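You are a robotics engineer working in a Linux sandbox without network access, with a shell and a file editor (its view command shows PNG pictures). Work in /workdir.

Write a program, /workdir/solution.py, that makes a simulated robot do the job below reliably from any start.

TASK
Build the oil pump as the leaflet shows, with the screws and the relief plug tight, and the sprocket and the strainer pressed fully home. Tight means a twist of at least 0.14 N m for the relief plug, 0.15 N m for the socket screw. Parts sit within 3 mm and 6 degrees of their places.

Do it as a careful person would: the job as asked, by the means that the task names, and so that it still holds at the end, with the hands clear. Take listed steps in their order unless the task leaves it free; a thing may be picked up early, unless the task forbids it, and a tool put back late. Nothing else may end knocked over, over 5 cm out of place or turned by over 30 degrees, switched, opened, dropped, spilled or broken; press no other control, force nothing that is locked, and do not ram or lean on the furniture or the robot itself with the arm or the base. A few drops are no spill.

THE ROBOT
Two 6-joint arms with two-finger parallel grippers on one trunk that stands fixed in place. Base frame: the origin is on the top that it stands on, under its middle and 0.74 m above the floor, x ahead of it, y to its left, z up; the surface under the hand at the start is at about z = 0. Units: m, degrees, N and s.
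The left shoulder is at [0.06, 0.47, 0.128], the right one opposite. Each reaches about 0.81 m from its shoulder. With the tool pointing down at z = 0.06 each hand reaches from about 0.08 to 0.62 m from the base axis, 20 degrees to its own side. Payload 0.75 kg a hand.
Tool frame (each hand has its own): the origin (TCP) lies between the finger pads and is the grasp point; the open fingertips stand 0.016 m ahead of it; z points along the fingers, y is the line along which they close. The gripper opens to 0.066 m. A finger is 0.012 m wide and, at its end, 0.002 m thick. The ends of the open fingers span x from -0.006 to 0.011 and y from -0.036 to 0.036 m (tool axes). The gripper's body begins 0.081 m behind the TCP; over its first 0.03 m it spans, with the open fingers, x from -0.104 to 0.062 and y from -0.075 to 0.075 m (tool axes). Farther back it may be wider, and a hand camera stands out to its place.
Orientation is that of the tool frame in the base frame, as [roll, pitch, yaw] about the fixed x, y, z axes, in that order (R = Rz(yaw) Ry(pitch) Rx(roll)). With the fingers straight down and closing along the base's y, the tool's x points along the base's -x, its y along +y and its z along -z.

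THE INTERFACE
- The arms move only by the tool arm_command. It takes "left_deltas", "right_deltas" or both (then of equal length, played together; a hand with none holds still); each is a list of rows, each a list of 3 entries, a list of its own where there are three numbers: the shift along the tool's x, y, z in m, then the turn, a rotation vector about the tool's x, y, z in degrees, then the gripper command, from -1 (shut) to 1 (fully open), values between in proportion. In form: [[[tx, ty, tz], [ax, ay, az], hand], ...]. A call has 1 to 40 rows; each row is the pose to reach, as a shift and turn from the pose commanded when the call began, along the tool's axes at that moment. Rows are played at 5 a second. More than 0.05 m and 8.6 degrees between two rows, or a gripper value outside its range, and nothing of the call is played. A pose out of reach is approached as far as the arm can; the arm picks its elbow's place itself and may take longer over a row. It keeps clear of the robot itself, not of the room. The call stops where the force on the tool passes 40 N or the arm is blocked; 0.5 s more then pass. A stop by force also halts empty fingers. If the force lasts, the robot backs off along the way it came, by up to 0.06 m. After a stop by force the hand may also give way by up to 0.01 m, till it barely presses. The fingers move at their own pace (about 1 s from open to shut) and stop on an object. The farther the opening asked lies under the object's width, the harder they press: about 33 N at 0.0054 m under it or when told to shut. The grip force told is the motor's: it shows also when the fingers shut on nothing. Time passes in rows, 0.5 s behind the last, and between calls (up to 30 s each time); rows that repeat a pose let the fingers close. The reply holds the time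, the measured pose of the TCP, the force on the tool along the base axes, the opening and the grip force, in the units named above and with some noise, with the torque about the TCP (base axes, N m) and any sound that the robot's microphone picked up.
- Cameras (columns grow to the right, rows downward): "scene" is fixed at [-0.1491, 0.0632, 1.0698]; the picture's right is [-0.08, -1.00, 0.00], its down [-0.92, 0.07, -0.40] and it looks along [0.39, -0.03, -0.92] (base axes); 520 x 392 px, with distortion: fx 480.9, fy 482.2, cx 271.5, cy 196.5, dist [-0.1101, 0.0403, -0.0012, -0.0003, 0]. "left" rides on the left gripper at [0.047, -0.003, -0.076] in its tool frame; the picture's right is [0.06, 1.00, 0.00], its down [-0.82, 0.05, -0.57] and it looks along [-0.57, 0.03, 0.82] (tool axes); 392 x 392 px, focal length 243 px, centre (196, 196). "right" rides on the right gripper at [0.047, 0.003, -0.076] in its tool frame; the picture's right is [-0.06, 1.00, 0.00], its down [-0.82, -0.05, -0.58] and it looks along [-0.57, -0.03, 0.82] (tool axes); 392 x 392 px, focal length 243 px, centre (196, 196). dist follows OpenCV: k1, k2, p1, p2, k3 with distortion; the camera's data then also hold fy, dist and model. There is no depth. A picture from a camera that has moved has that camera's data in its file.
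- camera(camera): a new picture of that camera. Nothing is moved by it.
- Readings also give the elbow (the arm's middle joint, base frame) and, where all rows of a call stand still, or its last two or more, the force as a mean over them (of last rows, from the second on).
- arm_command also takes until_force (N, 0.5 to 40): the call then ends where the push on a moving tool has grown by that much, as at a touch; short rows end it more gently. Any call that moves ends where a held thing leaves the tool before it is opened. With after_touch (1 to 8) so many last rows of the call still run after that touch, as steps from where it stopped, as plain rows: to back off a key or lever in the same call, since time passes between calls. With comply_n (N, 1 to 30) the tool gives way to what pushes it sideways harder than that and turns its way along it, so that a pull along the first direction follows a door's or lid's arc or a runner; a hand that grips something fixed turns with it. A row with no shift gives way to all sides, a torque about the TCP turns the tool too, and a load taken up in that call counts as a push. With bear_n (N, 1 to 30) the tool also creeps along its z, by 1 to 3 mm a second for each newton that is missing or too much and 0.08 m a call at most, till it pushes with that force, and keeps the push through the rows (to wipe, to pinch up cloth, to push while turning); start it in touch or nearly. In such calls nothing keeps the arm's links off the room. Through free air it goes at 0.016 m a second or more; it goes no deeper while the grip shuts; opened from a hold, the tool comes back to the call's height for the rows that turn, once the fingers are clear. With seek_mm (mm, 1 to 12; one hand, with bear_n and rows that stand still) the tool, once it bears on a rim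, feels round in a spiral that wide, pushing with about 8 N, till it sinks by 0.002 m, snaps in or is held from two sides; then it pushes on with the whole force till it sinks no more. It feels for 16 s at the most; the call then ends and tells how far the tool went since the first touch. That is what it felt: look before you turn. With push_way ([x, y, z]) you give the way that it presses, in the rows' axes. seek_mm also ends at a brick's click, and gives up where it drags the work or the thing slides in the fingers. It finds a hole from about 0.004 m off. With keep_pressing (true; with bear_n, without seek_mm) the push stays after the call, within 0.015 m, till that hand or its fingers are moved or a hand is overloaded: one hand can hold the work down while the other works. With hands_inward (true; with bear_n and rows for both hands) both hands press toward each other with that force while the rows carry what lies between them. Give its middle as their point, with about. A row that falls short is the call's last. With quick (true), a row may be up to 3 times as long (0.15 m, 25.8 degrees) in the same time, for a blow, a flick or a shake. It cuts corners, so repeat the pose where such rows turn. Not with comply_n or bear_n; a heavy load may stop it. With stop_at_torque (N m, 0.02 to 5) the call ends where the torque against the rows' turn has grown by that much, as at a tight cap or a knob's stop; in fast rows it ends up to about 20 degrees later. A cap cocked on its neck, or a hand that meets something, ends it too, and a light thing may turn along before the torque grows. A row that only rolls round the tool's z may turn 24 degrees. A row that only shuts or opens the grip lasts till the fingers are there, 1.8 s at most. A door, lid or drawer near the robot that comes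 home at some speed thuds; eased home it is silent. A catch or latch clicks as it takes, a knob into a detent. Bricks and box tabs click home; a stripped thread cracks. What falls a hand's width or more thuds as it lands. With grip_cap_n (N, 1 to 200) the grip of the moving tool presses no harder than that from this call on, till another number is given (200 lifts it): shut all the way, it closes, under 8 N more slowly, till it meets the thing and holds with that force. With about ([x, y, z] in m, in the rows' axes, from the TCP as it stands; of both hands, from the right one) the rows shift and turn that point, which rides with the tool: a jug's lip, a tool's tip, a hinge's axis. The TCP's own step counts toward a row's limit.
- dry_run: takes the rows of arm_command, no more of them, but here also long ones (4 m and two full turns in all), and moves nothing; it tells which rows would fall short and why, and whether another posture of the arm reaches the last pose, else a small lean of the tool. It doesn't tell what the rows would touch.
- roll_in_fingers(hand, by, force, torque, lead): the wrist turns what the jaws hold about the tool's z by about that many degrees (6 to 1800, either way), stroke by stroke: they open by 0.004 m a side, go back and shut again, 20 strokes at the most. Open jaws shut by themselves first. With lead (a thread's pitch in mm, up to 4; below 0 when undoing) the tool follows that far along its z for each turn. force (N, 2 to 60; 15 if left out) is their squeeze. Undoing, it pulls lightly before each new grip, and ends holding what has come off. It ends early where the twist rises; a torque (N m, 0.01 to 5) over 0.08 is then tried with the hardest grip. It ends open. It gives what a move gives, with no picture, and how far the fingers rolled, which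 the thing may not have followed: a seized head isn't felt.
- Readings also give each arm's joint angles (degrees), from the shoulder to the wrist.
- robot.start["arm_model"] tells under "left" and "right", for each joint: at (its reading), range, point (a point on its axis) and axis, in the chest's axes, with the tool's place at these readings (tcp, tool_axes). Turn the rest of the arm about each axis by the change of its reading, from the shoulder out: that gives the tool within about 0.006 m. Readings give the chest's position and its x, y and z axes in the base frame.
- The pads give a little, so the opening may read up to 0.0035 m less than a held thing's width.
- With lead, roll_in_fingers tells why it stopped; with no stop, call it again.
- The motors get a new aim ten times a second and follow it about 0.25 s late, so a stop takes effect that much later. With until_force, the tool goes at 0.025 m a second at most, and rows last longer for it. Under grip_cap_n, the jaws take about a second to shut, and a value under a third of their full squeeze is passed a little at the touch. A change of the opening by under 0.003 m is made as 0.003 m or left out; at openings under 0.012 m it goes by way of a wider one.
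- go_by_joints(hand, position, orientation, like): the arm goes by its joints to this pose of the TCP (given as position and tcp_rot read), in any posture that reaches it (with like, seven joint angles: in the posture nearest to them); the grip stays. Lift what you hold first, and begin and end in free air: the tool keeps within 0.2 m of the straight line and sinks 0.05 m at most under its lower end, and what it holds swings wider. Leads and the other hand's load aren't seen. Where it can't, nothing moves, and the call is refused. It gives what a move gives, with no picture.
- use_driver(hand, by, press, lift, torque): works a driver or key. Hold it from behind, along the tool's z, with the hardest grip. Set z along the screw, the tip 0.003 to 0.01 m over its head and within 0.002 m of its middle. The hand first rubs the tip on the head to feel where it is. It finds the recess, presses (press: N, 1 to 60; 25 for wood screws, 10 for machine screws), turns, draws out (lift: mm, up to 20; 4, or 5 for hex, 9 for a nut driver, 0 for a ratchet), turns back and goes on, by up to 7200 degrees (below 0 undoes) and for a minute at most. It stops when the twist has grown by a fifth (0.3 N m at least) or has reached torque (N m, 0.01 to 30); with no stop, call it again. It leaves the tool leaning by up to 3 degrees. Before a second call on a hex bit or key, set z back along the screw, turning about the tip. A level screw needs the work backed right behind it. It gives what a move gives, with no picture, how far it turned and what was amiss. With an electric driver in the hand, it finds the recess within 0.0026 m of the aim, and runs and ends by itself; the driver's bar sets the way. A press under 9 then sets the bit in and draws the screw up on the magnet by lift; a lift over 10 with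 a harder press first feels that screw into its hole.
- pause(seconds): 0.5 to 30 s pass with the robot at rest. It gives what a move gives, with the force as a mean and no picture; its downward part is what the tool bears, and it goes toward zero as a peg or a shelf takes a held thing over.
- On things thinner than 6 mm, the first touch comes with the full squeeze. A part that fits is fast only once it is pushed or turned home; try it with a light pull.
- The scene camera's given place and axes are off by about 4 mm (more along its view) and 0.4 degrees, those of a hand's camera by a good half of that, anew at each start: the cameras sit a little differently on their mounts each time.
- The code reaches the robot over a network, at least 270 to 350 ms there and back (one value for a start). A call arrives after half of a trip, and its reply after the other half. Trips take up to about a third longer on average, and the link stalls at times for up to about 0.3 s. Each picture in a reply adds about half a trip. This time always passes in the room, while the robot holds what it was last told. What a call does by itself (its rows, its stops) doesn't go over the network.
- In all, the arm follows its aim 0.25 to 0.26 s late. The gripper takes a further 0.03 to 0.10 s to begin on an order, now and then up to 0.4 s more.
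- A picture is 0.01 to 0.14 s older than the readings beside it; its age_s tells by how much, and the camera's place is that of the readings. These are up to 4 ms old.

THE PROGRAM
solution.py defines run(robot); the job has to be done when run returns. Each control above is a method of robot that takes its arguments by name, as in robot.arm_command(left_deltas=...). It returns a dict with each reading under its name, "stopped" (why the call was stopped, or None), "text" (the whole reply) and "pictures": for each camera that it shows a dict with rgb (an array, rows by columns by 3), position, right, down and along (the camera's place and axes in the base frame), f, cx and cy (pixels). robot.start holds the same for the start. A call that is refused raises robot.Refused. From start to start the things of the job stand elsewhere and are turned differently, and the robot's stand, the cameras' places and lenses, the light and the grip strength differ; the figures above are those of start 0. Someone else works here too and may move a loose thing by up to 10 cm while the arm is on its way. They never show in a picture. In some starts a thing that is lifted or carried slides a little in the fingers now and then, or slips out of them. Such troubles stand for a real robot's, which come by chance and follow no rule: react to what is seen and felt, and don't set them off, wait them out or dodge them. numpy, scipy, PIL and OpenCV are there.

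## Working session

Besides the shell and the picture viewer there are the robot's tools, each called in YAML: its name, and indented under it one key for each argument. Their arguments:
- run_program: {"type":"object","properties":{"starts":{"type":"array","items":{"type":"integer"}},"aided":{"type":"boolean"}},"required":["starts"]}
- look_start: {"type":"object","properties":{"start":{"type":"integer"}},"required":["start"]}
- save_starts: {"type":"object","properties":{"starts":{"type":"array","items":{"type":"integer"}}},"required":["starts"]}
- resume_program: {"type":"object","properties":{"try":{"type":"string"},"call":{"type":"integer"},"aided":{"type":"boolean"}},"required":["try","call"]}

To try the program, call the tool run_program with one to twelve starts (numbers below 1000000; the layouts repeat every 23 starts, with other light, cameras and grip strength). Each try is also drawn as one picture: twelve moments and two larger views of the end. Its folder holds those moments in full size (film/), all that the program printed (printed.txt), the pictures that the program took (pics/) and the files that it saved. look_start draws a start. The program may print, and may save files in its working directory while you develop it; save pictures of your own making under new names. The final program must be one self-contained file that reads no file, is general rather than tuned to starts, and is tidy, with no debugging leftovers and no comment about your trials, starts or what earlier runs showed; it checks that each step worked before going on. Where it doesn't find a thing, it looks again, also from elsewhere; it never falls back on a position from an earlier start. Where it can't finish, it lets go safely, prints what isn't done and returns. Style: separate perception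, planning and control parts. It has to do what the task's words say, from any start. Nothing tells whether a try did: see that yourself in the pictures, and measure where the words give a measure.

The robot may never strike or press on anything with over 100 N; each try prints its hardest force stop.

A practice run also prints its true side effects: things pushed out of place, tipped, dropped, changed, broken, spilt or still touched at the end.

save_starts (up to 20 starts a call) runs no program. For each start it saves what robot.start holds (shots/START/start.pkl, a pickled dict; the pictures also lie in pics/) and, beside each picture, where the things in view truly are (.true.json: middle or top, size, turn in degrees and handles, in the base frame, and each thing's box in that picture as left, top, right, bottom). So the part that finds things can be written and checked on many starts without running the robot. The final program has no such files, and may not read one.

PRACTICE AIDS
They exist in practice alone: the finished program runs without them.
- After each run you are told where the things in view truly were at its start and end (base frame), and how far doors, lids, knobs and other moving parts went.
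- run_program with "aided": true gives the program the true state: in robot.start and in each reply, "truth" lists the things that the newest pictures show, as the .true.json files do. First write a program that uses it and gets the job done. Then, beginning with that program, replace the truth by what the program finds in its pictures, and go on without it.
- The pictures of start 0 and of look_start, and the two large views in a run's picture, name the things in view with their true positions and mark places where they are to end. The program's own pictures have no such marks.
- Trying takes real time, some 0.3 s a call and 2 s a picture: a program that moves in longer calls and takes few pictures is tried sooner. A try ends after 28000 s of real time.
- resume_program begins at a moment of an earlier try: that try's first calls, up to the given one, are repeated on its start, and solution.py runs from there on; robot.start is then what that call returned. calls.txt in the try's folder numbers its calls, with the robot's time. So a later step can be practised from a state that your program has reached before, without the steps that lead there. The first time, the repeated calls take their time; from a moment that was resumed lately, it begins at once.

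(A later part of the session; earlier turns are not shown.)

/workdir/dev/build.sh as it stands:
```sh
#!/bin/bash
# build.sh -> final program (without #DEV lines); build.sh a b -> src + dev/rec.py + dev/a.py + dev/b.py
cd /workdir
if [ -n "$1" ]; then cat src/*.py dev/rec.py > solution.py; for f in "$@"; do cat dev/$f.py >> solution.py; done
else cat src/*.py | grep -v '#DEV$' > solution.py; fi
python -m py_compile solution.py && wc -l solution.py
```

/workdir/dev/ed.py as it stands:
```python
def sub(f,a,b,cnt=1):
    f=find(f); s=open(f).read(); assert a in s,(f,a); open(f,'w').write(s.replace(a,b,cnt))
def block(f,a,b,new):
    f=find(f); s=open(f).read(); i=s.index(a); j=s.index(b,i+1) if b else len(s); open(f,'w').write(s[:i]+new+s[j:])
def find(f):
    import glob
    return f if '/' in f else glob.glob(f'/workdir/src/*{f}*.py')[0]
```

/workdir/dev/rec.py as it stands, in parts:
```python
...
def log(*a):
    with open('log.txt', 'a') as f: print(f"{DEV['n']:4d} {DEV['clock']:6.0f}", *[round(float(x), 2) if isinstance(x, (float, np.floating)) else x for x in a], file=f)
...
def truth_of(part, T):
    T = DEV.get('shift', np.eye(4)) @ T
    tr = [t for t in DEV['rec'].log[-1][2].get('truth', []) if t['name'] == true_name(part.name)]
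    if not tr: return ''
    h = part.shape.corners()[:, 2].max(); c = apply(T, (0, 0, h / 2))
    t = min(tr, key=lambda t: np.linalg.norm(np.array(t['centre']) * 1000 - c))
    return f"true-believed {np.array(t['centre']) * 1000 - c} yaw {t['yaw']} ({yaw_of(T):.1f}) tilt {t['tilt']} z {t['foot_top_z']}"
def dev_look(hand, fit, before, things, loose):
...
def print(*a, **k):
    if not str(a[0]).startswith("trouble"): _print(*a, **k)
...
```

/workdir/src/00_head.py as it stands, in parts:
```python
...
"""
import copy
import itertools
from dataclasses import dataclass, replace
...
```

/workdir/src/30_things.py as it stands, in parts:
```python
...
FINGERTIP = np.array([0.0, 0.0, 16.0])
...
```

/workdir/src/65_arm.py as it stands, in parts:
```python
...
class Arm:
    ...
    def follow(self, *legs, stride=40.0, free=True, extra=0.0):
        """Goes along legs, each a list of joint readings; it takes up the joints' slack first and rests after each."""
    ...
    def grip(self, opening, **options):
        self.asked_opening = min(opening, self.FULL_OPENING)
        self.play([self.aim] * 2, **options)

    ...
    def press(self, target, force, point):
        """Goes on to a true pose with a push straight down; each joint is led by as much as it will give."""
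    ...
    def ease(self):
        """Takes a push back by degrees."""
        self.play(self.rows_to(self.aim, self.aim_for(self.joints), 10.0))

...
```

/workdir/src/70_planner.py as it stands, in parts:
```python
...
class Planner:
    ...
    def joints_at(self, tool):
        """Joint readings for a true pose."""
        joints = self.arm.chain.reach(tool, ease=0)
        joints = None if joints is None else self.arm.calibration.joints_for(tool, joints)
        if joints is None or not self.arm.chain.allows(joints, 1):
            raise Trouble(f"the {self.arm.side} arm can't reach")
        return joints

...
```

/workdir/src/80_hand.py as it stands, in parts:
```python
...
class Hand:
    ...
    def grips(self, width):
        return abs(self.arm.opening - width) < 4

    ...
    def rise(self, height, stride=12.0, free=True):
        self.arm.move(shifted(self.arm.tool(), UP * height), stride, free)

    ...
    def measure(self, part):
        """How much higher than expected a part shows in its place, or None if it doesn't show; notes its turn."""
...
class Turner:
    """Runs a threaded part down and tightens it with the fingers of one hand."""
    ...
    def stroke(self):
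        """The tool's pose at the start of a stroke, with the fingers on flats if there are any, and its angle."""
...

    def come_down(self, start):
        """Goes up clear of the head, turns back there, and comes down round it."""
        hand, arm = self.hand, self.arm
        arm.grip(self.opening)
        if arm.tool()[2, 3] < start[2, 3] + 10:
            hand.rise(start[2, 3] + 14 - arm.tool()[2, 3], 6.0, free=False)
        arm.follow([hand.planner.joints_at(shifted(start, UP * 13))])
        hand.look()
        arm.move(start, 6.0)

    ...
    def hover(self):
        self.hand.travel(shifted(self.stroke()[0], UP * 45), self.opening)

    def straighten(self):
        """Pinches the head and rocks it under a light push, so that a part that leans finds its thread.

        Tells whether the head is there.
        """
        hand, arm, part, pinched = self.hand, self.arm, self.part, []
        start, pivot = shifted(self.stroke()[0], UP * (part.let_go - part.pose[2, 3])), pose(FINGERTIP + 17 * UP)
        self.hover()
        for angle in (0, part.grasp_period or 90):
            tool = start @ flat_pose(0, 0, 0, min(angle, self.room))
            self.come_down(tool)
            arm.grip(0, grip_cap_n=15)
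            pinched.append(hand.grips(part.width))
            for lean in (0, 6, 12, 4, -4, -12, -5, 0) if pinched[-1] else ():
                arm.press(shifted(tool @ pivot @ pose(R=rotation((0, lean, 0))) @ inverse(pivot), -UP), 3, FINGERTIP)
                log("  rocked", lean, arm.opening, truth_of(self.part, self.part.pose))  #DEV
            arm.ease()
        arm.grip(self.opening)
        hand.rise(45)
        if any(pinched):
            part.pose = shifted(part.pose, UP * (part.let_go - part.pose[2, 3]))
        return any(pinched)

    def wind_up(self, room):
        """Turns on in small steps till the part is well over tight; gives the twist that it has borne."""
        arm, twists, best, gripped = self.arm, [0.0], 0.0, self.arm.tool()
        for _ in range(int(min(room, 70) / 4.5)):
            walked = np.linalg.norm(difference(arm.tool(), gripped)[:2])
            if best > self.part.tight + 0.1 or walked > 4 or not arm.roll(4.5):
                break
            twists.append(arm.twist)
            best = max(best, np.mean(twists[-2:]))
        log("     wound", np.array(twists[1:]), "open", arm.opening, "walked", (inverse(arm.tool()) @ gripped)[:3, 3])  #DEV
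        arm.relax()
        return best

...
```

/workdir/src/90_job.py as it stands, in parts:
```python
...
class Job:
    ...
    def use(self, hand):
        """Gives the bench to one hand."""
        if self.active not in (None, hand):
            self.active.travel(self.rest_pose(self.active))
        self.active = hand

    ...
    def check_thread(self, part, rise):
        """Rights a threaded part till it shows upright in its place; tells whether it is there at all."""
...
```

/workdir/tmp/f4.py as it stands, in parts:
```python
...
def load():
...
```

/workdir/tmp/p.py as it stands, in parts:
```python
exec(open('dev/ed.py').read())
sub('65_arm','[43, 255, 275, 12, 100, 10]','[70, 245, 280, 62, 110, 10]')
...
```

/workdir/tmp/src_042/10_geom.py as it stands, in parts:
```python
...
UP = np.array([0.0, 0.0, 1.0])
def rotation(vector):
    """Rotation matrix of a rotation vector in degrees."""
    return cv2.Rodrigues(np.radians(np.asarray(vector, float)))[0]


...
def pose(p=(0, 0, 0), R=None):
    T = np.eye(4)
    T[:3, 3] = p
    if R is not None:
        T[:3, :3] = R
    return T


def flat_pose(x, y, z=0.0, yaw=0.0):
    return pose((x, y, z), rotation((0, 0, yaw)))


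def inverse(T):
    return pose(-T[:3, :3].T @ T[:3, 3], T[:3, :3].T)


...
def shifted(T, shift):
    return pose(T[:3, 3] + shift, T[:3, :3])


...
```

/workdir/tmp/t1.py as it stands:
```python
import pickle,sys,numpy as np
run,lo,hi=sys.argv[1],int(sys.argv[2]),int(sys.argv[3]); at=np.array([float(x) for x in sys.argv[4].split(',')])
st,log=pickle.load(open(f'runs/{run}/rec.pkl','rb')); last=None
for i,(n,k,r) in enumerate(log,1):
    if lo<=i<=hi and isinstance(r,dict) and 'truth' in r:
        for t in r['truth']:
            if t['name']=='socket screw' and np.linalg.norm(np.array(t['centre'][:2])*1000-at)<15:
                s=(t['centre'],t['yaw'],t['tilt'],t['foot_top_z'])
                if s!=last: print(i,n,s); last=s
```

resume_program:
  try: "043_start9"
  call: 518
  aided: true

```text
start 9: the program ran to its end; ended at 1075 s after 18 calls; force stops 0; side effects: none; picture: runs/045_start9/film.png
truly, at the start (base frame, m): idler pin middle [0.3, 0.295, 0.023], turned -90.0 degrees; drive gear middle [0.3, 0.349, 0.05], turned -90.0 degrees; idler gear middle [0.195, 0.49, 0.012], turned -65.0 degrees; relief piston middle [0.275, -0.104, 0.015], turned -90.0 degrees; relief spring middle [0.275, -0.14, 0.015], turned -90.0 degrees; pump cover middle [0.373, 0.47, 0.014], turned -86.0 degrees; shaft seal middle [0.229, -0.233, 0.005], turned -94.0 degrees; relief plug middle [0.225, -0.178, 0.019], turned -90.0 degrees; chain sprocket middle [0.292, -0.307, 0.009], turned -117.0 degrees; oil strainer middle [0.21, 0.35, 0.044], turned -90.0 degrees; socket screw middle [0.207, -0.14, 0.018], turned -90.0 degrees; socket screw middle [0.207, -0.104, 0.018], turned -90.0 degrees; socket screw middle [0.241, -0.14, 0.018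], turned -90.0 degrees; socket screw middle [0.241, -0.104, 0.018], turned -90.0 degrees; hex key middle [0.307, -0.178, 0.07], turned -90.0 degrees; leaflet middle [0.469, 0.099, 0.133], turned -83.0 degrees
truly, at the end (base frame, m): drive gear middle [0.255, 0.111, 0.06], turned -119.0 degrees; pump cover middle [0.255, 0.095, 0.066], turned -90.0 degrees; shaft seal middle [0.229, -0.233, 0.005], turned -94.0 degrees; dowel middle [0.286, 0.079, 0.053], turned -113.0 degrees; relief plug middle [0.255, 0.017, 0.068], turned 108.0 degrees; chain sprocket middle [0.292, -0.307, 0.009], turned -117.0 degrees; oil strainer middle [0.21, 0.35, 0.044], turned -90.0 degrees; socket screw middle [0.226, 0.14, 0.064], turned -2.0 degrees; socket screw middle [0.284, 0.14, 0.064], turned 58.0 degrees; socket screw middle [0.285, 0.053, 0.064], turned 109.0 degrees; socket screw middle [0.226, 0.05, 0.064], turned 175.0 degrees; leaflet middle [0.469, 0.099, 0.133], turned -83.0 degrees; hex key middle [0.307, -0.178, 0.07], turned -90.0 degrees
w 3 (left hand): the held thing left the tool; the commanded pose is now the measured one
```

```bash
cd /workdir && cat runs/045_start9/log.txt | grep -vE 'route' | sed -E 's/  +/ /g; s/true-believed/t-b/' | cut -c1-140 | head -16; python tmp/t1.py 045_start9 1 30 284,50 | tail -12
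```

```text
 522 1053 stroke ...................................................................
 524 1055 look#0 (0.81, 660) [ 0.1 -0.09 -0.03 -0.03 0.02 -0. ] 
 524 1055 measured screw 4 [(0.28, -1.1), (0.22, 0.2), (0.24, 9.8), (0.24, 11.4)] t-b [0.05 2.14 1.61] yaw 110.0 (-179.9) tilt 17 z [0.048, 
 524 1055 stroke ...................................................................
 528 1060 look#1 (0.73, 617) [ 0.05 0.23 0.07 -0.02 0.03 -0.01] 
 531 1067 rocked 0 10.8 t-b [-1. 2. 0.5] yaw 104.0 (-179.9) tilt 18 z [0.048, 0.079]
 532 1069 rocked 6 10.4 t-b [-1. 2. 0.5] yaw 104.0 (-179.9) tilt 19 z [0.048, 0.079]
 533 1070 rocked 12 10.4 t-b [-1. 2. 0.5] yaw 104.0 (-179.9) tilt 19 z [0.048, 0.079]
 534 1072 rocked 4 10.4 t-b [-1. 3. 0.5] yaw 104.0 (-179.9) tilt 19 z [0.048, 0.079]
 535 1074 ! left {} stopped in row 3 (left hand): the held thing left the tool; the commanded pose is now the measured one stopped in row 3 
 536 1075 Traceback (most recent call last):
 File "solution.py", line 2540, in run
 try: experiment(rec)
 ~~~~~~~~~~^^^^^
 File "solution.py", line 2546, in experiment
 job.tighten(job.bench.part('screw 4')); print('OK')
1 pause ([0.284, 0.052, 0.064], 110.0, 17, [0.048, 0.08])
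12 arm_command ([0.284, 0.052, 0.064], 105.0, 18, [0.048, 0.079])
13 arm_command ([0.283, 0.052, 0.064], 104.0, 18, [0.048, 0.079])
14 arm_command ([0.283, 0.052, 0.064], 104.0, 19, [0.048, 0.079])
16 arm_command ([0.283, 0.053, 0.064], 104.0, 19, [0.048, 0.079])
17 arm_command ([0.285, 0.053, 0.064], 109.0, 19, [0.048, 0.08])
```

```bash
cd /workdir && cat src/00_head.py && python - <<'E'
exec(open('dev/ed.py').read())
block('80_',"    def straighten(self):","    def wind_up",'''    def rock(self, tool):
        """Leans the pinched head to and fro under a light push; it may leave the fingers."""
        pivot = pose(FINGERTIP + 11 * UP)
        with contextlib.suppress(Trouble):
            for lean in (0, 6, 13, 4, -4, -13, -5, 0):
                self.arm.press(shifted(tool @ pivot @ pose(R=rotation((0, lean, 0))) @ inverse(pivot), -UP), 2, FINGERTIP)
                log("  rocked", lean, self.arm.opening, truth_of(self.part, self.part.pose))  #DEV
            self.arm.ease()

    def straighten(self):
        """Pinches the head from two sides, so that a part that leans finds its thread; tells whether it is there."""
        hand, arm, part, there = self.hand, self.arm, self.part, False
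        start = shifted(self.stroke()[0], UP * (part.let_go - part.pose[2, 3] - 5))
        self.hover()
        for angle in (0, part.grasp_period or 90):
            tool = start @ flat_pose(0, 0, 0, min(angle, self.room))
            self.come_down(tool, 19)
            arm.grip(0, grip_cap_n=15)
            if hand.grips(part.width):
                there, part.pose = True, shifted(part.pose, UP * (part.let_go - part.pose[2, 3]))
                self.rock(tool)
        arm.grip(self.opening)
        hand.rise(45)
        return there

''')
sub('80_',"def come_down(self, start):","def come_down(self, start, over=13.0):")
sub('80_',"""        if arm.tool()[2, 3] < start[2, 3] + 10:
            hand.rise(start[2, 3] + 14 - arm.tool()[2, 3], 6.0, free=False)
        arm.follow([hand.planner.joints_at(shifted(start, UP * 13))])""","""        if arm.tool()[2, 3] < start[2, 3] + over - 3:
            hand.rise(start[2, 3] + over + 1 - arm.tool()[2, 3], 6.0, free=False)
        arm.follow([hand.planner.joints_at(shifted(start, UP * over))])""")
sub('00_',"import copy\n","import contextlib\nimport copy\n")
E
dev/build.sh e6
```

```text
"""Builds the gear oil pump of the leaflet with two soft-jointed arms.

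Parts of the program, in order: geometry helpers, shapes of the things, perception, arm control,
planning, and the assembly steps. Lengths are in mm and angles in degrees, except at the robot's interface.
"""
import copy
import itertools
from dataclasses import dataclass, replace

import cv2
import numpy as np
from scipy.ndimage import map_coordinates
from scipy.spatial import ConvexHull

2549 solution.py
```

resume_program:
  try: "043_start9"
  call: 518
  aided: true

```text
start 9: the program ran to its end; ended at 1274 s after 113 calls; force stops 0; side effects: none; picture: runs/046_start9/film.png
truly, at the start (base frame, m): idler pin middle [0.3, 0.295, 0.023], turned -90.0 degrees; drive gear middle [0.3, 0.349, 0.05], turned -90.0 degrees; idler gear middle [0.195, 0.49, 0.012], turned -65.0 degrees; relief piston middle [0.275, -0.104, 0.015], turned -90.0 degrees; relief spring middle [0.275, -0.14, 0.015], turned -90.0 degrees; pump cover middle [0.373, 0.47, 0.014], turned -86.0 degrees; shaft seal middle [0.229, -0.233, 0.005], turned -94.0 degrees; relief plug middle [0.225, -0.178, 0.019], turned -90.0 degrees; chain sprocket middle [0.292, -0.307, 0.009], turned -117.0 degrees; oil strainer middle [0.21, 0.35, 0.044], turned -90.0 degrees; socket screw middle [0.207, -0.14, 0.018], turned -90.0 degrees; socket screw middle [0.207, -0.104, 0.018], turned -90.0 degrees; socket screw middle [0.241, -0.14, 0.018], turned -90.0 degrees; socket screw middle [0.241, -0.104, 0.018], turned -90.0 degrees; hex key middle [0.307, -0.178, 0.07], turned -90.0 degrees; leaflet middle [0.469, 0.099, 0.133], turned -83.0 degrees
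truly, at the end (base frame, m): drive gear middle [0.255, 0.111, 0.06], turned -119.0 degrees; pump cover middle [0.255, 0.095, 0.066], turned -90.0 degrees; shaft seal middle [0.229, -0.233, 0.005], turned -94.0 degrees; dowel middle [0.286, 0.079, 0.053], turned -113.0 degrees; relief plug middle [0.255, 0.017, 0.068], turned 108.0 degrees; chain sprocket middle [0.292, -0.307, 0.009], turned -117.0 degrees; oil strainer middle [0.21, 0.35, 0.044], turned -90.0 degrees; socket screw middle [0.226, 0.14, 0.064], turned -2.0 degrees; socket screw middle [0.284, 0.14, 0.064], turned 58.0 degrees; socket screw middle [0.284, 0.05, 0.056], turned 47.0 degrees; socket screw middle [0.226, 0.05, 0.064], turned 175.0 degrees; leaflet middle [0.469, 0.099, 0.133], turned -83.0 degrees; hex key middle [0.307, -0.178, 0.07], turned -90.0 degrees
OK
```

```bash
cd /workdir && grep -E 'rocked|measured|TWIST|!|Error|Trouble' runs/046_start9/log.txt | sed -E 's/  +/ /g; s/true-believed/t-b/' | cut -c1-140 | head -40
```

```text
 524 1055 measured screw 4 [(0.25, -1.2), (0.25, 0.0), (0.22, 10.0), (0.27, 11.4)] t-b [ -0.37 1.97 -10.92] yaw 110.0 (-179.9) tilt 17 z [0.
 531 1068 rocked 0 12.0 t-b [0. 2. 0.59] yaw 111.0 (-179.9) tilt 15 z [0.048, 0.079]
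 532 1070 rocked 6 11.7 t-b [0. 2. 0.59] yaw 112.0 (-179.9) tilt 17 z [0.048, 0.079]
 533 1071 rocked 13 11.8 t-b [0. 2. 0.59] yaw 112.0 (-179.9) tilt 19 z [0.048, 0.08]
 534 1073 rocked 4 11.7 t-b [0. 3. 0.59] yaw 111.0 (-179.9) tilt 17 z [0.048, 0.079]
 535 1075 rocked -4 11.7 t-b [0. 2. 0.59] yaw 111.0 (-179.9) tilt 9 z [0.049, 0.079]
 536 1077 rocked -13 11.6 t-b [0. 0. 0.59] yaw 107.0 (-179.9) tilt 0 z [0.05, 0.078]
 537 1079 rocked -5 11.3 t-b [0. 0. 0.59] yaw 107.0 (-179.9) tilt 0 z [0.05, 0.078]
 538 1080 rocked 0 11.3 t-b [0. 0. 0.59] yaw 106.0 (-179.9) tilt 0 z [0.05, 0.078]
 546 1096 rocked 0 12.1 t-b [ 0. 0. -0.41] yaw 106.0 (-179.9) tilt 0 z [0.049, 0.078]
 547 1099 rocked 6 12.0 t-b [-1. 0. 0.59] yaw 106.0 (-179.9) tilt 4 z [0.049, 0.078]
 548 1101 rocked 13 12.0 t-b [-1. 0. 0.59] yaw 106.0 (-179.9) tilt 4 z [0.049, 0.078]
 549 1104 rocked 4 12.0 t-b [0. 0. 0.59] yaw 108.0 (-179.9) tilt 1 z [0.049, 0.078]
 550 1106 rocked -4 12.0 t-b [0. 0. 0.59] yaw 109.0 (-179.9) tilt 3 z [0.049, 0.078]
 551 1108 rocked -13 12.0 t-b [1. 0. 0.59] yaw 110.0 (-179.9) tilt 4 z [0.049, 0.078]
 552 1110 rocked -5 12.0 t-b [-1. 0. 1.59] yaw 111.0 (-179.9) tilt 4 z [0.051, 0.08]
 553 1112 rocked 0 12.0 t-b [-1. 0. 1.59] yaw 111.0 (-179.9) tilt 5 z [0.05, 0.08]
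 557 1117 measured screw 4 [(0.86, 0.8), (0.83, 1.6), (0.83, 2.2), (0.29, 11.2)] t-b [-0.16 0.07 -0.19] yaw 113.0 (-179.9) tilt 0 z [0.05, 0
 609 1236 ! left {'stop_at_torque': 0.1} stopped in row 14 (left hand): the torque grew by the amount asked; the commanded pose is now the m
 631 1274 TWIST screw 4 0.26
```

```bash
cd /workdir && python - <<'E'
exec(open('dev/ed.py').read())
block('80_',"    def rock(self, tool):","    def wind_up",'''    def straighten(self, crosswise):
        """Pinches the head and rocks it under a light push, so that a part that leans finds its thread.

        Tells whether the head is there.
        """
        hand, arm, part, pivot = self.hand, self.arm, self.part, pose(FINGERTIP + 11 * UP)
        turn, rise = min((part.grasp_period or 90) * crosswise, self.room), UP * (part.let_go - part.pose[2, 3])
        tool = shifted(self.stroke()[0] @ flat_pose(0, 0, 0, turn), rise - 5 * UP)
        self.hover()
        self.come_down(tool, 19)
        arm.grip(0, grip_cap_n=15)
        if there := hand.grips(part.width):
            part.pose = shifted(part.pose, rise)
            with contextlib.suppress(Trouble):  # a head that is held by its edge may leave the fingers
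                for lean in (0, 7, 15, 5, -5, -15, -6, 0):
                    arm.press(shifted(tool @ pivot @ pose(R=rotation((0, lean, 0))) @ inverse(pivot), -UP), 2, FINGERTIP)
                    log("  rocked", lean, arm.opening, truth_of(part, part.pose))  #DEV
                arm.ease()
        arm.grip(self.opening)
        hand.rise(45)
        return there

''')
block('90_',"    def check_thread(self, part, rise):","    def press_home",'''    def check_thread(self, part, rise):
        """Rights a threaded part till it shows upright in its place; tells whether it is there at all."""
        felt = []
        while (rise is None or part.pose[2, 3] + rise > part.let_go + 3) and len(felt) < (4 if any(felt) else 2):
            self.use(self.hands[0])
            felt.append(Turner(self.active, part, 15).straighten(crosswise=len(felt) % 2))
            rise = self.active.measure(part)
        if rise is not None and rise > 3:
            part.pose = shifted(part.pose, UP * rise)
        return rise is not None or any(felt)

''')
E
dev/build.sh e1; grep -n "sprocket\b.*measured\|measured sprocket\|measured shaft seal\|measured strainer" runs/043_start{2,3,19}/log.txt | sed -E 's/  +/ /g; s/true-believed/t-b/; s/runs.043_//; s/.log.txt//' | cut -c1-200
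```

```text
2543 solution.py
start2:504: 913 1860 measured shaft seal [(1.0, -1.8), (1.0, -0.8), (0.87, 0.5), (0.43, 2.4), (0.2, 12.5), (0.17, 18.4), (0.0, 23.0), (0.0, 27.9)] t-b [0.16 0.45 1.85] yaw 111.0 (165.2) tilt 1 z [0.07
start2:534: 949 1938 measured sprocket [(0.63, -0.8), (0.68, 0.2), (0.64, 0.8), (0.57, 1.4), (0.38, 5.3)] t-b [-0.47 -0.53 0.53] yaw -95.0 (-15.0) tilt 0 z [0.09, 0.108]
start2:566: 993 2024 measured strainer [(0.94, 0.5), (0.93, 0.7), (0.93, 0.9), (0.38, 12.1), (0.38, 14.5)] t-b [-0.18 0.31 -0.53] yaw -105.0 (-14.9) tilt 0 z [0.038, 0.118]
start3:490: 850 1766 measured shaft seal [(0.92, 1.1), (0.92, 1.4), (0.84, 1.8), (0.04, 11.5), (0.0, 17.0), (0.08, 20.1), (0.04, 23.6), (0.0, 28.0)] t-b [-0.08 -0.21 -0.99] yaw -172.0 (-90.2) tilt 0 z
start3:522: 891 1851 measured sprocket [(0.68, -0.4), (0.74, 0.5), (0.72, 1.4), (0.61, 2.2), (0.62, 2.7)] t-b [-0.06 -0.28 0.2 ] yaw -145.0 (-44.6) tilt 0 z [0.09, 0.108]
start3:555: 940 1948 measured strainer [(0.91, 0.8), (0.9, 1.0), (0.9, 1.2), (0.36, 12.7), (0.37, 13.5)] t-b [ 0.15 0.41 -0.75] yaw -60.0 (30.1) tilt 0 z [0.038, 0.118]
start19:496: 841 1753 measured shaft seal [(1.0, -1.7), (1.0, -0.5), (0.93, 1.0), (0.47, 3.5), (0.3, 13.5), (0.13, 18.4), (0.13, 22.7), (0.0, 27.1)] t-b [-0.02 0.38 1.78] yaw 81.0 (-179.8) tilt 0 z [0
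start19:529: 885 1848 measured sprocket [(0.78, -0.2), (0.78, 0.8), (0.78, 1.6), (0.73, 2.4), (0.71, 3.0)] t-b [-0.26 0.29 0.89] yaw 140.0 (-120.0) tilt 0 z [0.09, 0.108]
start19:561: 927 1932 measured strainer [(0.9, 1.6), (0.9, 1.8), (0.88, 2.0), (0.37, 10.2), (0.37, 14.5)] t-b [-0.33 0.2 -0.56] yaw -105.0 (-15.1) tilt 0 z [0.039, 0.119]
```

```bash
cd /workdir && cat > dev/ok.py <<'E'
"""ok.py RUN: last true place of each part against its home, and what was heard."""
import pickle,sys,glob,re,numpy as np
HOME={'idler pin':(0,-16.1,14),'drive gear':(0,16.1,14),'idler gear':(0,-16.1,27),'relief piston':(0,-78,14),'relief spring':(0,-78,36),'relief plug':(0,-78,58),'pump cover':(0,0,52),
 'shaft seal':(0,16.1,79),'chain sprocket':(0,16.1,89),'oil strainer':(0,78,38)}
P=[(n,p) for n,p in HOME.items()]+[('dowel',(x,y,41)) for x,y in ((-31,16),(31,-16))]+[('socket screw',(x,y,42)) for x in (-29,29) for y in (-45,45)]
for f in sorted(glob.glob(f'/workdir/runs/{sys.argv[1]}*/rec.pkl')):
    st,L=pickle.load(open(f,'rb')); L=[l[2] for l in L if isinstance(l[2],dict)]
    key=next(t for r in [st]+L for t in r.get('truth',[]) if t['name']=='hex key'); o=np.array(key['centre'][:2])*1000+[-52,273]
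    out=[]
    for n,p in P:
        ts=[t for r in L for t in r.get('truth',[]) if t['name']==n and np.hypot(*(np.array(t['centre'][:2])*1000-o-p[:2]))<8]
        if not ts: out.append(f'{n}:unseen'); continue
        t=ts[-1]; d=np.r_[np.array(t['centre'][:2])*1000-o-p[:2],t['foot_top_z'][0]*1000-p[2]]
        if np.abs(d).max()>1.45 or t['tilt']>2: out.append(f"{n}:{d.round()} t{t['tilt']}")
    heard=[re.sub(r'\W+',' ',str(r['heard']))[:14] for r in L if r.get('heard')]
    print(f.split('/')[-2],'; '.join(out),'| heard',heard)
E
python dev/ok.py 043 | cut -c1-260
```

```text
043_start11 idler gear:unseen; relief piston:unseen; relief spring:unseen; relief plug:unseen; pump cover:unseen; shaft seal:unseen; chain sprocket:unseen; oil strainer:unseen; dowel:unseen; dowel:unseen; socket screw:unseen; socket screw:unseen; socket screw:
043_start13  | heard ['snap', 'snap']
043_start14  | heard ['snap', 'snap']
043_start15  | heard ['snap', 'snap']
043_start17  | heard ['snap', 'snap']
043_start18  | heard ['snap', 'snap']
043_start19  | heard ['snap', 'snap']
043_start2  | heard ['snap', 'snap']
043_start3  | heard ['snap', 'snap']
043_start4  | heard ['snap', 'snap']
043_start6  | heard ['snap', 'snap']
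043_start9 shaft seal:unseen; chain sprocket:unseen; oil strainer:unseen; socket screw:[2. 1. 6.] t18 | heard []
```

run_program:
  starts: [11,9,0,1,5,7,8,10,12,16,29,36]
  aided: true

```text
start 11: the program ran to its end; ended at 340 s after 294 calls; force stops 0; side effects: none; picture: runs/047_start11/film.png
truly, at the start (base frame, m): idler pin middle [0.25, 0.245, 0.023], turned -90.0 degrees; drive gear middle [0.25, 0.299, 0.05], turned -90.0 degrees; idler gear middle [0.081, 0.341, 0.012], turned -53.0 degrees; relief piston middle [0.225, -0.154, 0.015], turned -90.0 degrees; relief spring middle [0.225, -0.19, 0.015], turned -90.0 degrees; pump cover middle [0.367, 0.373, 0.014], turned -126.0 degrees; shaft seal middle [0.103, -0.206, 0.005], turned -120.0 degrees; relief plug middle [0.175, -0.228, 0.019], turned -90.0 degrees; chain sprocket middle [0.245, -0.343, 0.009], turned -104.0 degrees; oil strainer middle [0.16, 0.3, 0.044], turned -90.0 degrees; socket screw middle [0.157, -0.19, 0.018], turned -90.0 degrees; socket screw middle [0.157, -0.154, 0.018], turned -90.0 degrees; socket screw middle [0.191, -0.19, 0.018], turned -90.0 degrees; socket screw middle [0.191, -0.154, 0.018], turned -90.0 degrees; hex key middle [0.257, -0.228, 0.07], turned -90.0 degrees
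truly, at the end (base frame, m): idler pin middle [0.205, 0.029, 0.033], turned -106.0 degrees; drive gear middle [0.205, 0.06, 0.06], turned -119.0 degrees; idler gear middle [0.081, 0.341, 0.012], turned -53.0 degrees; relief piston middle [0.225, -0.154, 0.015], turned -90.0 degrees; relief spring middle [0.225, -0.19, 0.015], turned -90.0 degrees; pump cover middle [0.367, 0.373, 0.014], turned -126.0 degrees; shaft seal middle [0.103, -0.206, 0.005], turned -120.0 degrees; dowel middle [0.197, 0.24, 0.016], turned -90.0 degrees; relief plug middle [0.175, -0.228, 0.019], turned -90.0 degrees; chain sprocket middle [0.245, -0.343, 0.009], turned -104.0 degrees; oil strainer middle [0.16, 0.3, 0.044], turned -90.0 degrees; socket screw middle [0.157, -0.19, 0.018], turned -90.0 degrees; socket screw middle [0.157, -0.154, 0.018], turned -90.0 degrees; socket screw middle [0.191, -0.19, 0.018], turned -90.0 degrees; socket screw middle [0.191, -0.154, 0.018], turned -90.0 degrees; hex key middle [0.257, -0.228, 0.07], turned -90.0 degrees
Not done: fit the idler gear; fit the dowel 1; fit the dowel 2; fit the relief piston; fit the relief spring; fit the relief plug; tighten the relief plug; fit the cover; fit the screw 1; fit the screw 2; fit the screw 3; fit the screw 4; tighten the screw 1; tighten the screw 2; tighten the screw 3; tighten the screw 4; fit the shaft seal; fit the sprocket; fit the strainer

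start 9: the program ran to its end; ended at 1953 s after 958 calls; force stops 1, the hardest at 40 N; side effects: none; picture: runs/047_start9/film.png
truly, at the start (base frame, m): idler pin middle [0.3, 0.295, 0.023], turned -90.0 degrees; drive gear middle [0.3, 0.349, 0.05], turned -90.0 degrees; idler gear middle [0.195, 0.49, 0.012], turned -65.0 degrees; relief piston middle [0.275, -0.104, 0.015], turned -90.0 degrees; relief spring middle [0.275, -0.14, 0.015], turned -90.0 degrees; pump cover middle [0.373, 0.47, 0.014], turned -86.0 degrees; shaft seal middle [0.229, -0.233, 0.005], turned -94.0 degrees; relief plug middle [0.225, -0.178, 0.019], turned -90.0 degrees; chain sprocket middle [0.292, -0.307, 0.009], turned -117.0 degrees; oil strainer middle [0.21, 0.35, 0.044], turned -90.0 degrees; socket screw middle [0.207, -0.14, 0.018], turned -90.0 degrees; socket screw middle [0.207, -0.104, 0.018], turned -90.0 degrees; socket screw middle [0.241, -0.14, 0.018], turned -90.0 degrees; socket screw middle [0.241, -0.104, 0.018], turned -90.0 degrees; hex key middle [0.307, -0.178, 0.07], turned -90.0 degrees; leaflet middle [0.469, 0.099, 0.133], turned -83.0 degrees
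truly, at the end (base frame, m): pump cover middle [0.255, 0.095, 0.066], turned -90.0 degrees; dowel middle [0.224, 0.111, 0.053], turned -11.0 degrees; relief plug middle [0.255, 0.017, 0.068], turned 46.0 degrees; chain sprocket middle [0.255, 0.111, 0.098], turned 135.0 degrees; oil strainer middle [0.255, 0.173, 0.078], turned -119.0 degrees; socket screw middle [0.226, 0.14, 0.056], turned -67.0 degrees; socket screw middle [0.284, 0.14, 0.056], turned 35.0 degrees; socket screw middle [0.284, 0.05, 0.056], turned 25.0 degrees; socket screw middle [0.226, 0.05, 0.056], turned 88.0 degrees; hex key middle [0.307, -0.178, 0.07], turned -90.0 degrees; leaflet middle [0.469, 0.099, 0.133], turned -83.0 degrees
The oil pump is built.

start 0: the program ran to its end; ended at 2255 s after 1112 calls; force stops 3, the hardest at 42 N; side effects: none; picture: runs/047_start0/film.png
truly, at the start (base frame, m): idler pin middle [0.3, 0.295, 0.023], turned -90.0 degrees; drive gear middle [0.3, 0.349, 0.05], turned -90.0 degrees; relief piston middle [0.275, -0.104, 0.015], turned -90.0 degrees; relief spring middle [0.275, -0.14, 0.015], turned -90.0 degrees; pump cover middle [0.413, 0.411, 0.014], turned -54.0 degrees; shaft seal middle [0.222, -0.25, 0.005], turned -102.0 degrees; relief plug middle [0.225, -0.178, 0.019], turned -90.0 degrees; chain sprocket middle [0.246, -0.318, 0.009], turned -109.0 degrees; oil strainer middle [0.21, 0.35, 0.044], turned -90.0 degrees; socket screw middle [0.207, -0.14, 0.018], turned -90.0 degrees; socket screw middle [0.207, -0.104, 0.018], turned -90.0 degrees; socket screw middle [0.241, -0.14, 0.018], turned -90.0 degrees; socket screw middle [0.241, -0.104, 0.018], turned -90.0 degrees; hex key middle [0.307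, -0.178, 0.07], turned -90.0 degrees; leaflet middle [0.507, -0.025, 0.133], turned -71.0 degrees
truly, at the end (base frame, m): drive gear middle [0.255, 0.11, 0.06], turned -119.0 degrees; pump cover middle [0.255, 0.095, 0.066], turned -90.0 degrees; relief plug middle [0.255, 0.017, 0.068], turned -165.0 degrees; chain sprocket middle [0.255, 0.111, 0.098], turned 111.0 degrees; oil strainer middle [0.255, 0.173, 0.078], turned -105.0 degrees; socket screw middle [0.226, 0.14, 0.056], turned 30.0 degrees; socket screw middle [0.284, 0.14, 0.056], turned 71.0 degrees; socket screw middle [0.284, 0.05, 0.056], turned -96.0 degrees; socket screw middle [0.226, 0.05, 0.056], turned -122.0 degrees; hex key middle [0.307, -0.178, 0.07], turned -90.0 degrees
The oil pump is built.

start 1: the program ran to its end; ended at 2156 s after 1067 calls; force stops 0; side effects: none; picture: runs/047_start1/film.png
truly, at the start (base frame, m): idler pin middle [0.3, 0.295, 0.023], turned -90.0 degrees; drive gear middle [0.3, 0.349, 0.05], turned -90.0 degrees; idler gear middle [0.238, 0.421, 0.012], turned -77.0 degrees; relief piston middle [0.275, -0.104, 0.015], turned -90.0 degrees; relief spring middle [0.275, -0.14, 0.015], turned -90.0 degrees; pump cover middle [0.349, 0.493, 0.014], turned -82.0 degrees; shaft seal middle [0.087, -0.115, 0.005], turned -97.0 degrees; relief plug middle [0.225, -0.178, 0.019], turned -90.0 degrees; chain sprocket middle [0.249, -0.295, 0.009], turned -56.0 degrees; oil strainer middle [0.21, 0.35, 0.044], turned -90.0 degrees; socket screw middle [0.207, -0.14, 0.018], turned -90.0 degrees; socket screw middle [0.207, -0.104, 0.018], turned -90.0 degrees; socket screw middle [0.241, -0.14, 0.018], turned -90.0 degrees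; socket screw middle [0.241, -0.104, 0.018], turned -90.0 degrees; hex key middle [0.307, -0.178, 0.07], turned -90.0 degrees; leaflet middle [0.491, 0.159, 0.133], turned -75.0 degrees
truly, at the end (base frame, m): drive gear middle [0.255, 0.111, 0.06], turned -120.0 degrees; pump cover middle [0.255, 0.095, 0.066], turned -90.0 degrees; relief plug middle [0.255, 0.017, 0.068], turned 107.0 degrees; chain sprocket middle [0.255, 0.111, 0.098], turned 75.0 degrees; oil strainer middle [0.255, 0.173, 0.078], turned -105.0 degrees; socket screw middle [0.226, 0.14, 0.056], turned 23.0 degrees; socket screw middle [0.284, 0.14, 0.056], turned -143.0 degrees; socket screw middle [0.284, 0.05, 0.056], turned 82.0 degrees; socket screw middle [0.226, 0.05, 0.056], turned -139.0 degrees; hex key middle [0.307, -0.178, 0.07], turned -90.0 degrees; leaflet middle [0.491, 0.159, 0.133], turned -75.0 degrees
The oil pump is built.

start 5: the program ran to its end; ended at 1995 s after 980 calls; force stops 0; side effects: none; picture: runs/047_start5/film.png
truly, at the start (base frame, m): idler pin middle [0.25, 0.245, 0.023], turned -90.0 degrees; drive gear middle [0.25, 0.299, 0.05], turned -90.0 degrees; idler gear middle [0.06, 0.337, 0.012], turned -66.0 degrees; relief piston middle [0.225, -0.154, 0.015], turned -90.0 degrees; relief spring middle [0.225, -0.19, 0.015], turned -90.0 degrees; pump cover middle [0.333, 0.437, 0.014], turned -97.0 degrees; shaft seal middle [0.008, -0.17, 0.005], turned -128.0 degrees; relief plug middle [0.175, -0.228, 0.019], turned -90.0 degrees; chain sprocket middle [0.251, -0.352, 0.009], turned -124.0 degrees; oil strainer middle [0.16, 0.3, 0.044], turned -90.0 degrees; socket screw middle [0.157, -0.19, 0.018],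 turned -90.0 degrees; socket screw middle [0.157, -0.154, 0.018], turned -90.0 degrees; socket screw middle [0.191, -0.19, 0.018], turned -90.0 degrees; socket screw middle [0.191, -0.154, 0.018], turned -90.0 degrees; hex key middle [0.257, -0.228, 0.07], turned -90.0 degrees; leaflet middle [0.437, 0.118, 0.133], turned -82.0 degrees
truly, at the end (base frame, m): drive gear middle [0.205, 0.06, 0.06], turned -120.0 degrees; pump cover middle [0.205, 0.045, 0.066], turned -90.0 degrees; relief plug middle [0.205, -0.033, 0.068], turned 135.0 degrees; chain sprocket middle [0.205, 0.061, 0.098], turned 90.0 degrees; oil strainer middle [0.205, 0.123, 0.078], turned -90.0 degrees; socket screw middle [0.176, 0.09, 0.056], turned 99.0 degrees; socket screw middle [0.234, 0.0, 0.056], turned -20.0 degrees; socket screw middle [0.176, 0.0, 0.056], turned -145.0 degrees; hex key middle [0.257, -0.228, 0.07], turned -90.0 degrees; leaflet middle [0.437, 0.118, 0.133], turned -82.0 degrees
The oil pump is built.

start 7: the program ran to its end; ended at 1944 s after 963 calls; force stops 1, the hardest at 40 N; side effects: none; picture: runs/047_start7/film.png
truly, at the start (base frame, m): idler pin middle [0.3, 0.295, 0.023], turned -90.0 degrees; drive gear middle [0.3, 0.349, 0.05], turned -90.0 degrees; idler gear middle [0.08, 0.327, 0.012], turned -55.0 degrees; relief piston middle [0.275, -0.104, 0.015], turned -90.0 degrees; relief spring middle [0.275, -0.14, 0.015], turned -90.0 degrees; shaft seal middle [0.097, -0.188, 0.005], turned -55.0 degrees; relief plug middle [0.225, -0.178, 0.019], turned -90.0 degrees; chain sprocket middle [0.167, -0.314, 0.009], turned -101.0 degrees; oil strainer middle [0.21, 0.35, 0.044], turned -90.0 degrees;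 socket screw middle [0.207, -0.14, 0.018], turned -90.0 degrees; socket screw middle [0.207, -0.104, 0.018], turned -90.0 degrees; socket screw middle [0.241, -0.14, 0.018], turned -90.0 degrees; socket screw middle [0.241, -0.104, 0.018], turned -90.0 degrees; hex key middle [0.307, -0.178, 0.07], turned -90.0 degrees; leaflet middle [0.527, 0.108, 0.133], turned -82.0 degrees
truly, at the end (base frame, m): drive gear middle [0.255, 0.11, 0.06], turned -120.0 degrees; pump cover middle [0.255, 0.095, 0.066], turned -90.0 degrees; relief plug middle [0.255, 0.017, 0.068], turned 104.0 degrees; chain sprocket middle [0.255, 0.111, 0.098], turned 110.0 degrees; oil strainer middle [0.255, 0.173, 0.078], turned -136.0 degrees; socket screw middle [0.226, 0.14, 0.056], turned 10.0 degrees; socket screw middle [0.284, 0.14, 0.056], turned 26.0 degrees; socket screw middle [0.284, 0.05, 0.056], turned 82.0 degrees; socket screw middle [0.226, 0.05, 0.056], turned 163.0 degrees; hex key middle [0.307, -0.178, 0.07], turned -90.0 degrees; leaflet middle [0.527, 0.108, 0.133], turned -82.0 degrees
The oil pump is built.

start 8: the program ran to its end; ended at 1987 s after 965 calls; force stops 0; side effects: none; picture: runs/047_start8/film.png
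truly, at the start (base frame, m): idler pin middle [0.25, 0.245, 0.023], turned -90.0 degrees; drive gear middle [0.25, 0.3, 0.05], turned -90.0 degrees; idler gear middle [0.013, 0.303, 0.012], turned -94.0 degrees; relief piston middle [0.225, -0.154, 0.015], turned -90.0 degrees; relief spring middle [0.225, -0.19, 0.015], turned -90.0 degrees; pump cover middle [0.257, 0.43, 0.014], turned -87.0 degrees; shaft seal middle [0.017, -0.243, 0.005], turned -68.0 degrees; relief plug middle [0.175, -0.228, 0.019], turned -90.0 degrees; chain sprocket middle [0.069, -0.326, 0.009], turned -73.0 degrees; oil strainer middle [0.16, 0.3, 0.044], turned -90.0 degrees; hex key middle [0.257, -0.228, 0.07], turned -90.0 degrees; leaflet middle [0.416, 0.068, 0.133], turned -83.0 degrees
truly, at the end (base frame, m): drive gear middle [0.205, 0.061, 0.06], turned -119.0 degrees; pump cover middle [0.205, 0.045, 0.066], turned -90.0 degrees; relief plug middle [0.205, -0.033, 0.068], turned 139.0 degrees; chain sprocket middle [0.205, 0.061, 0.098], turned 160.0 degrees; oil strainer middle [0.205, 0.123, 0.078], turned -91.0 degrees; socket screw middle [0.176, 0.09, 0.056], turned 54.0 degrees; socket screw middle [0.234, 0.0, 0.056], turned -34.0 degrees; hex key middle [0.257, -0.228, 0.07], turned -90.0 degrees; leaflet middle [0.416, 0.068, 0.133], turned -83.0 degrees
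The oil pump is built.

start 10: the program ran to its end; ended at 1821 s after 895 calls; force stops 0; side effects: none; picture: runs/047_start10/film.png
truly, at the start (base frame, m): idler pin middle [0.3, 0.295, 0.023], turned -90.0 degrees; drive gear middle [0.3, 0.349, 0.05], turned -90.0 degrees; idler gear middle [0.25, 0.49, 0.012], turned -119.0 degrees; relief piston middle [0.275, -0.104, 0.015], turned -90.0 degrees; relief spring middle [0.275, -0.14, 0.015], turned -90.0 degrees; pump cover middle [0.359, 0.479, 0.014], turned -105.0 degrees; shaft seal middle [0.049, -0.214, 0.005], turned -100.0 degrees; relief plug middle [0.225, -0.178, 0.019], turned -90.0 degrees; chain sprocket middle [0.368, -0.254, 0.009], turned -99.0 degrees; oil strainer middle [0.21, 0.35, 0.044], turned -90.0 degrees; socket screw middle [0.207, -0.14, 0.018], turned -90.0 degrees; socket screw middle [0.207, -0.104, 0.018], turned -90.0 degrees; socket screw middle [0.241, -0.14, 0.018], turned -90.0 degrees; socket screw middle [0.241, -0.104, 0.018], turned -90.0 degrees; hex key middle [0.307, -0.178, 0.07], turned -90.0 degrees; leaflet middle [0.526, 0.022, 0.133], turned -91.0 degrees
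truly, at the end (base frame, m): drive gear middle [0.255, 0.111, 0.06], turned -119.0 degrees; pump cover middle [0.255, 0.095, 0.066], turned -90.0 degrees; relief plug middle [0.255, 0.017, 0.068], turned -110.0 degrees; chain sprocket middle [0.255, 0.111, 0.098], turned 155.0 degrees; oil strainer middle [0.255, 0.173, 0.078], turned -119.0 degrees; socket screw middle [0.226, 0.14, 0.056], turned -70.0 degrees; socket screw middle [0.284, 0.05, 0.056], turned 23.0 degrees; socket screw middle [0.226, 0.05, 0.056], turned 162.0 degrees; hex key middle [0.307, -0.178, 0.07], turned -90.0 degrees
The oil pump is built.

start 12: the program ran to its end; ended at 2023 s after 1028 calls; force stops 0; side effects: none; picture: runs/047_start12/film.png
truly, at the start (base frame, m): idler pin middle [0.3, 0.295, 0.023], turned -90.0 degrees; drive gear middle [0.3, 0.349, 0.05], turned -90.0 degrees; idler gear middle [0.3, 0.475, 0.012], turned -99.0 degrees; relief piston middle [0.275, -0.104, 0.015], turned -90.0 degrees; relief spring middle [0.275, -0.14, 0.015], turned -90.0 degrees; pump cover middle [0.404, 0.431, 0.014], turned -122.0 degrees; shaft seal middle [0.111, -0.249, 0.005], turned -117.0 degrees; relief plug middle [0.225, -0.178, 0.019], turned -90.0 degrees; chain sprocket middle [0.249, -0.29, 0.009], turned -113.0 degrees; oil strainer middle [0.21, 0.35, 0.044], turned -90.0 degrees; socket screw middle [0.207, -0.14, 0.018], turned -90.0 degrees; socket screw middle [0.207, -0.104, 0.018], turned -90.0 degrees; socket screw middle [0.241, -0.14, 0.018], turned -90.0 degrees; socket screw middle [0.241, -0.104, 0.018], turned -90.0 degrees; hex key middle [0.307, -0.178, 0.07], turned -90.0 degrees; leaflet middle [0.528, 0.099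, 0.133], turned -104.0 degrees
truly, at the end (base frame, m): drive gear middle [0.255, 0.11, 0.06], turned -116.0 degrees; pump cover middle [0.255, 0.095, 0.066], turned -90.0 degrees; relief plug middle [0.255, 0.017, 0.068], turned -90.0 degrees; chain sprocket middle [0.255, 0.111, 0.098], turned -150.0 degrees; oil strainer middle [0.255, 0.173, 0.078], turned -119.0 degrees; socket screw middle [0.226, 0.14, 0.056], turned -47.0 degrees; socket screw middle [0.284, 0.05, 0.056], turned -97.0 degrees; socket screw middle [0.226, 0.05, 0.056], turned 160.0 degrees; hex key middle [0.307, -0.178, 0.07], turned -90.0 degrees; leaflet middle [0.528, 0.099, 0.133], turned -104.0 degrees
The oil pump is built.

start 16: the program ran to its end; ended at 1866 s after 920 calls; force stops 0; side effects: none; picture: runs/047_start16/film.png
truly, at the start (base frame, m): idler pin middle [0.3, 0.295, 0.023], turned -90.0 degrees; idler gear middle [0.186, 0.454, 0.012], turned -90.0 degrees; relief piston middle [0.275, -0.104, 0.015], turned -90.0 degrees; relief spring middle [0.275, -0.14, 0.015], turned -90.0 degrees; shaft seal middle [0.145, -0.242, 0.005], turned -64.0 degrees; relief plug middle [0.225, -0.178, 0.019], turned -90.0 degrees; chain sprocket middle [0.251, -0.312, 0.009], turned -91.0 degrees; oil strainer middle [0.21, 0.35, 0.044], turned -90.0 degrees; socket screw middle [0.207, -0.14, 0.018], turned -90.0 degrees; socket screw middle [0.207, -0.104, 0.018], turned -90.0 degrees; socket screw middle [0.241, -0.14, 0.018], turned -90.0 degrees; socket screw middle [0.241, -0.104, 0.018], turned -90.0 degrees; hex key middle [0.307, -0.178, 0.07], turned -90.0 degrees; leaflet middle [0.499, 0.071, 0.133], turned -79.0 degrees
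truly, at the end (base frame, m): drive gear middle [0.255, 0.11, 0.06], turned -119.0 degrees; pump cover middle [0.255, 0.095, 0.066], turned -90.0 degrees; relief plug middle [0.255, 0.017, 0.068], turned 112.0 degrees; chain sprocket middle [0.255, 0.111, 0.098], turned 170.0 degrees; oil strainer middle [0.255, 0.173, 0.078], turned -105.0 degrees; socket screw middle [0.226, 0.14, 0.056], turned -4.0 degrees; socket screw middle [0.284, 0.14, 0.056], turned 54.0 degrees; socket screw middle [0.284, 0.05, 0.056], turned 36.0 degrees; socket screw middle [0.226, 0.05, 0.056], turned -133.0 degrees; hex key middle [0.307, -0.178, 0.07], turned -90.0 degrees; leaflet middle [0.499, 0.071, 0.133], turned -79.0 degrees
The oil pump is built.

start 29: the program ran to its end; ended at 1855 s after 921 calls; force stops 0; side effects: none; picture: runs/047_start29/film.png
truly, at the start (base frame, m): idler pin middle [0.3, 0.295, 0.023], turned -90.0 degrees; drive gear middle [0.3, 0.349, 0.05], turned -90.0 degrees; idler gear middle [0.189, 0.471, 0.012], turned -116.0 degrees; relief piston middle [0.275, -0.104, 0.015], turned -90.0 degrees; relief spring middle [0.275, -0.14, 0.015], turned -90.0 degrees; pump cover middle [0.294, 0.493, 0.014], turned -105.0 degrees; shaft seal middle [0.076, -0.243, 0.005], turned -107.0 degrees; relief plug middle [0.225, -0.178, 0.019], turned -90.0 degrees; chain sprocket middle [0.304, -0.313, 0.009], turned -113.0 degrees; oil strainer middle [0.21, 0.35, 0.044], turned -90.0 degrees; socket screw middle [0.207, -0.14, 0.018], turned -90.0 degrees; socket screw middle [0.207, -0.104, 0.018], turned -90.0 degrees; socket screw middle [0.241, -0.14, 0.018], turned -90.0 degrees; socket screw middle [0.241, -0.104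, 0.018], turned -90.0 degrees; hex key middle [0.307, -0.178, 0.07], turned -90.0 degrees; leaflet middle [0.504, 0.2, 0.133], turned -78.0 degrees
truly, at the end (base frame, m): drive gear middle [0.255, 0.11, 0.06], turned -117.0 degrees; pump cover middle [0.255, 0.095, 0.066], turned -91.0 degrees; relief plug middle [0.255, 0.017, 0.068], turned -105.0 degrees; chain sprocket middle [0.255, 0.111, 0.098], turned 105.0 degrees; oil strainer middle [0.255, 0.173, 0.078], turned -105.0 degrees; socket screw middle [0.226, 0.14, 0.056], turned 23.0 degrees; socket screw middle [0.284, 0.05, 0.056], turned 40.0 degrees; socket screw middle [0.226, 0.05, 0.056], turned 177.0 degrees; hex key middle [0.307, -0.178, 0.07], turned -90.0 degrees; leaflet middle [0.504, 0.2, 0.133], turned -78.0 degrees
The oil pump is built.

start 36: the program ran to its end; ended at 3382 s after 1317 calls; force stops 2, the hardest at 40 N; side effects: none; picture: runs/047_start36/film.png
truly, at the start (base frame, m): idler pin middle [0.3, 0.295, 0.023], turned -90.0 degrees; drive gear middle [0.3, 0.349, 0.05], turned -90.0 degrees; idler gear middle [0.062, 0.328, 0.012], turned -116.0 degrees; relief piston middle [0.275, -0.104, 0.015], turned -90.0 degrees; relief spring middle [0.275, -0.14, 0.015], turned -90.0 degrees; pump cover middle [0.274, 0.481, 0.014], turned -95.0 degrees; shaft seal middle [0.117, -0.217, 0.005], turned -101.0 degrees; relief plug middle [0.225, -0.178, 0.019], turned -90.0 degrees; chain sprocket middle [0.372, -0.307, 0.009], turned -85.0 degrees; oil strainer middle [0.21, 0.35, 0.044], turned -90.0 degrees; socket screw middle [0.207, -0.14, 0.018], turned -90.0 degrees; socket screw middle [0.207, -0.104, 0.018], turned -90.0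 degrees; socket screw middle [0.241, -0.14, 0.018], turned -90.0 degrees; socket screw middle [0.241, -0.104, 0.018], turned -90.0 degrees; hex key middle [0.307, -0.178, 0.07], turned -90.0 degrees; leaflet middle [0.534, 0.052, 0.133], turned -81.0 degrees
truly, at the end (base frame, m): drive gear middle [0.255, 0.11, 0.06], turned -120.0 degrees; pump cover middle [0.255, 0.095, 0.066], turned -90.0 degrees; shaft seal middle [0.117, -0.217, 0.005], turned -101.0 degrees; relief plug middle [0.255, 0.017, 0.068], turned -105.0 degrees; chain sprocket middle [0.372, -0.307, 0.009], turned -85.0 degrees; oil strainer middle [0.21, 0.35, 0.044], turned -90.0 degrees; socket screw middle [0.207, -0.14, 0.018], turned -90.0 degrees; socket screw middle [0.284, 0.14, 0.063], turned 58.0 degrees; socket screw middle [0.241, -0.14, 0.018], turned -90.0 degrees; socket screw middle [0.226, 0.05, 0.063], turned 178.0 degrees; hex key middle [0.307, -0.178, 0.07], turned -90.0 degrees
Not done: fit the screw 2; fit the screw 3; fit the screw 4; tighten the screw 1; tighten the screw 2; tighten the screw 3; tighten the screw 4; fit the shaft seal; fit the sprocket; fit the strainer
```

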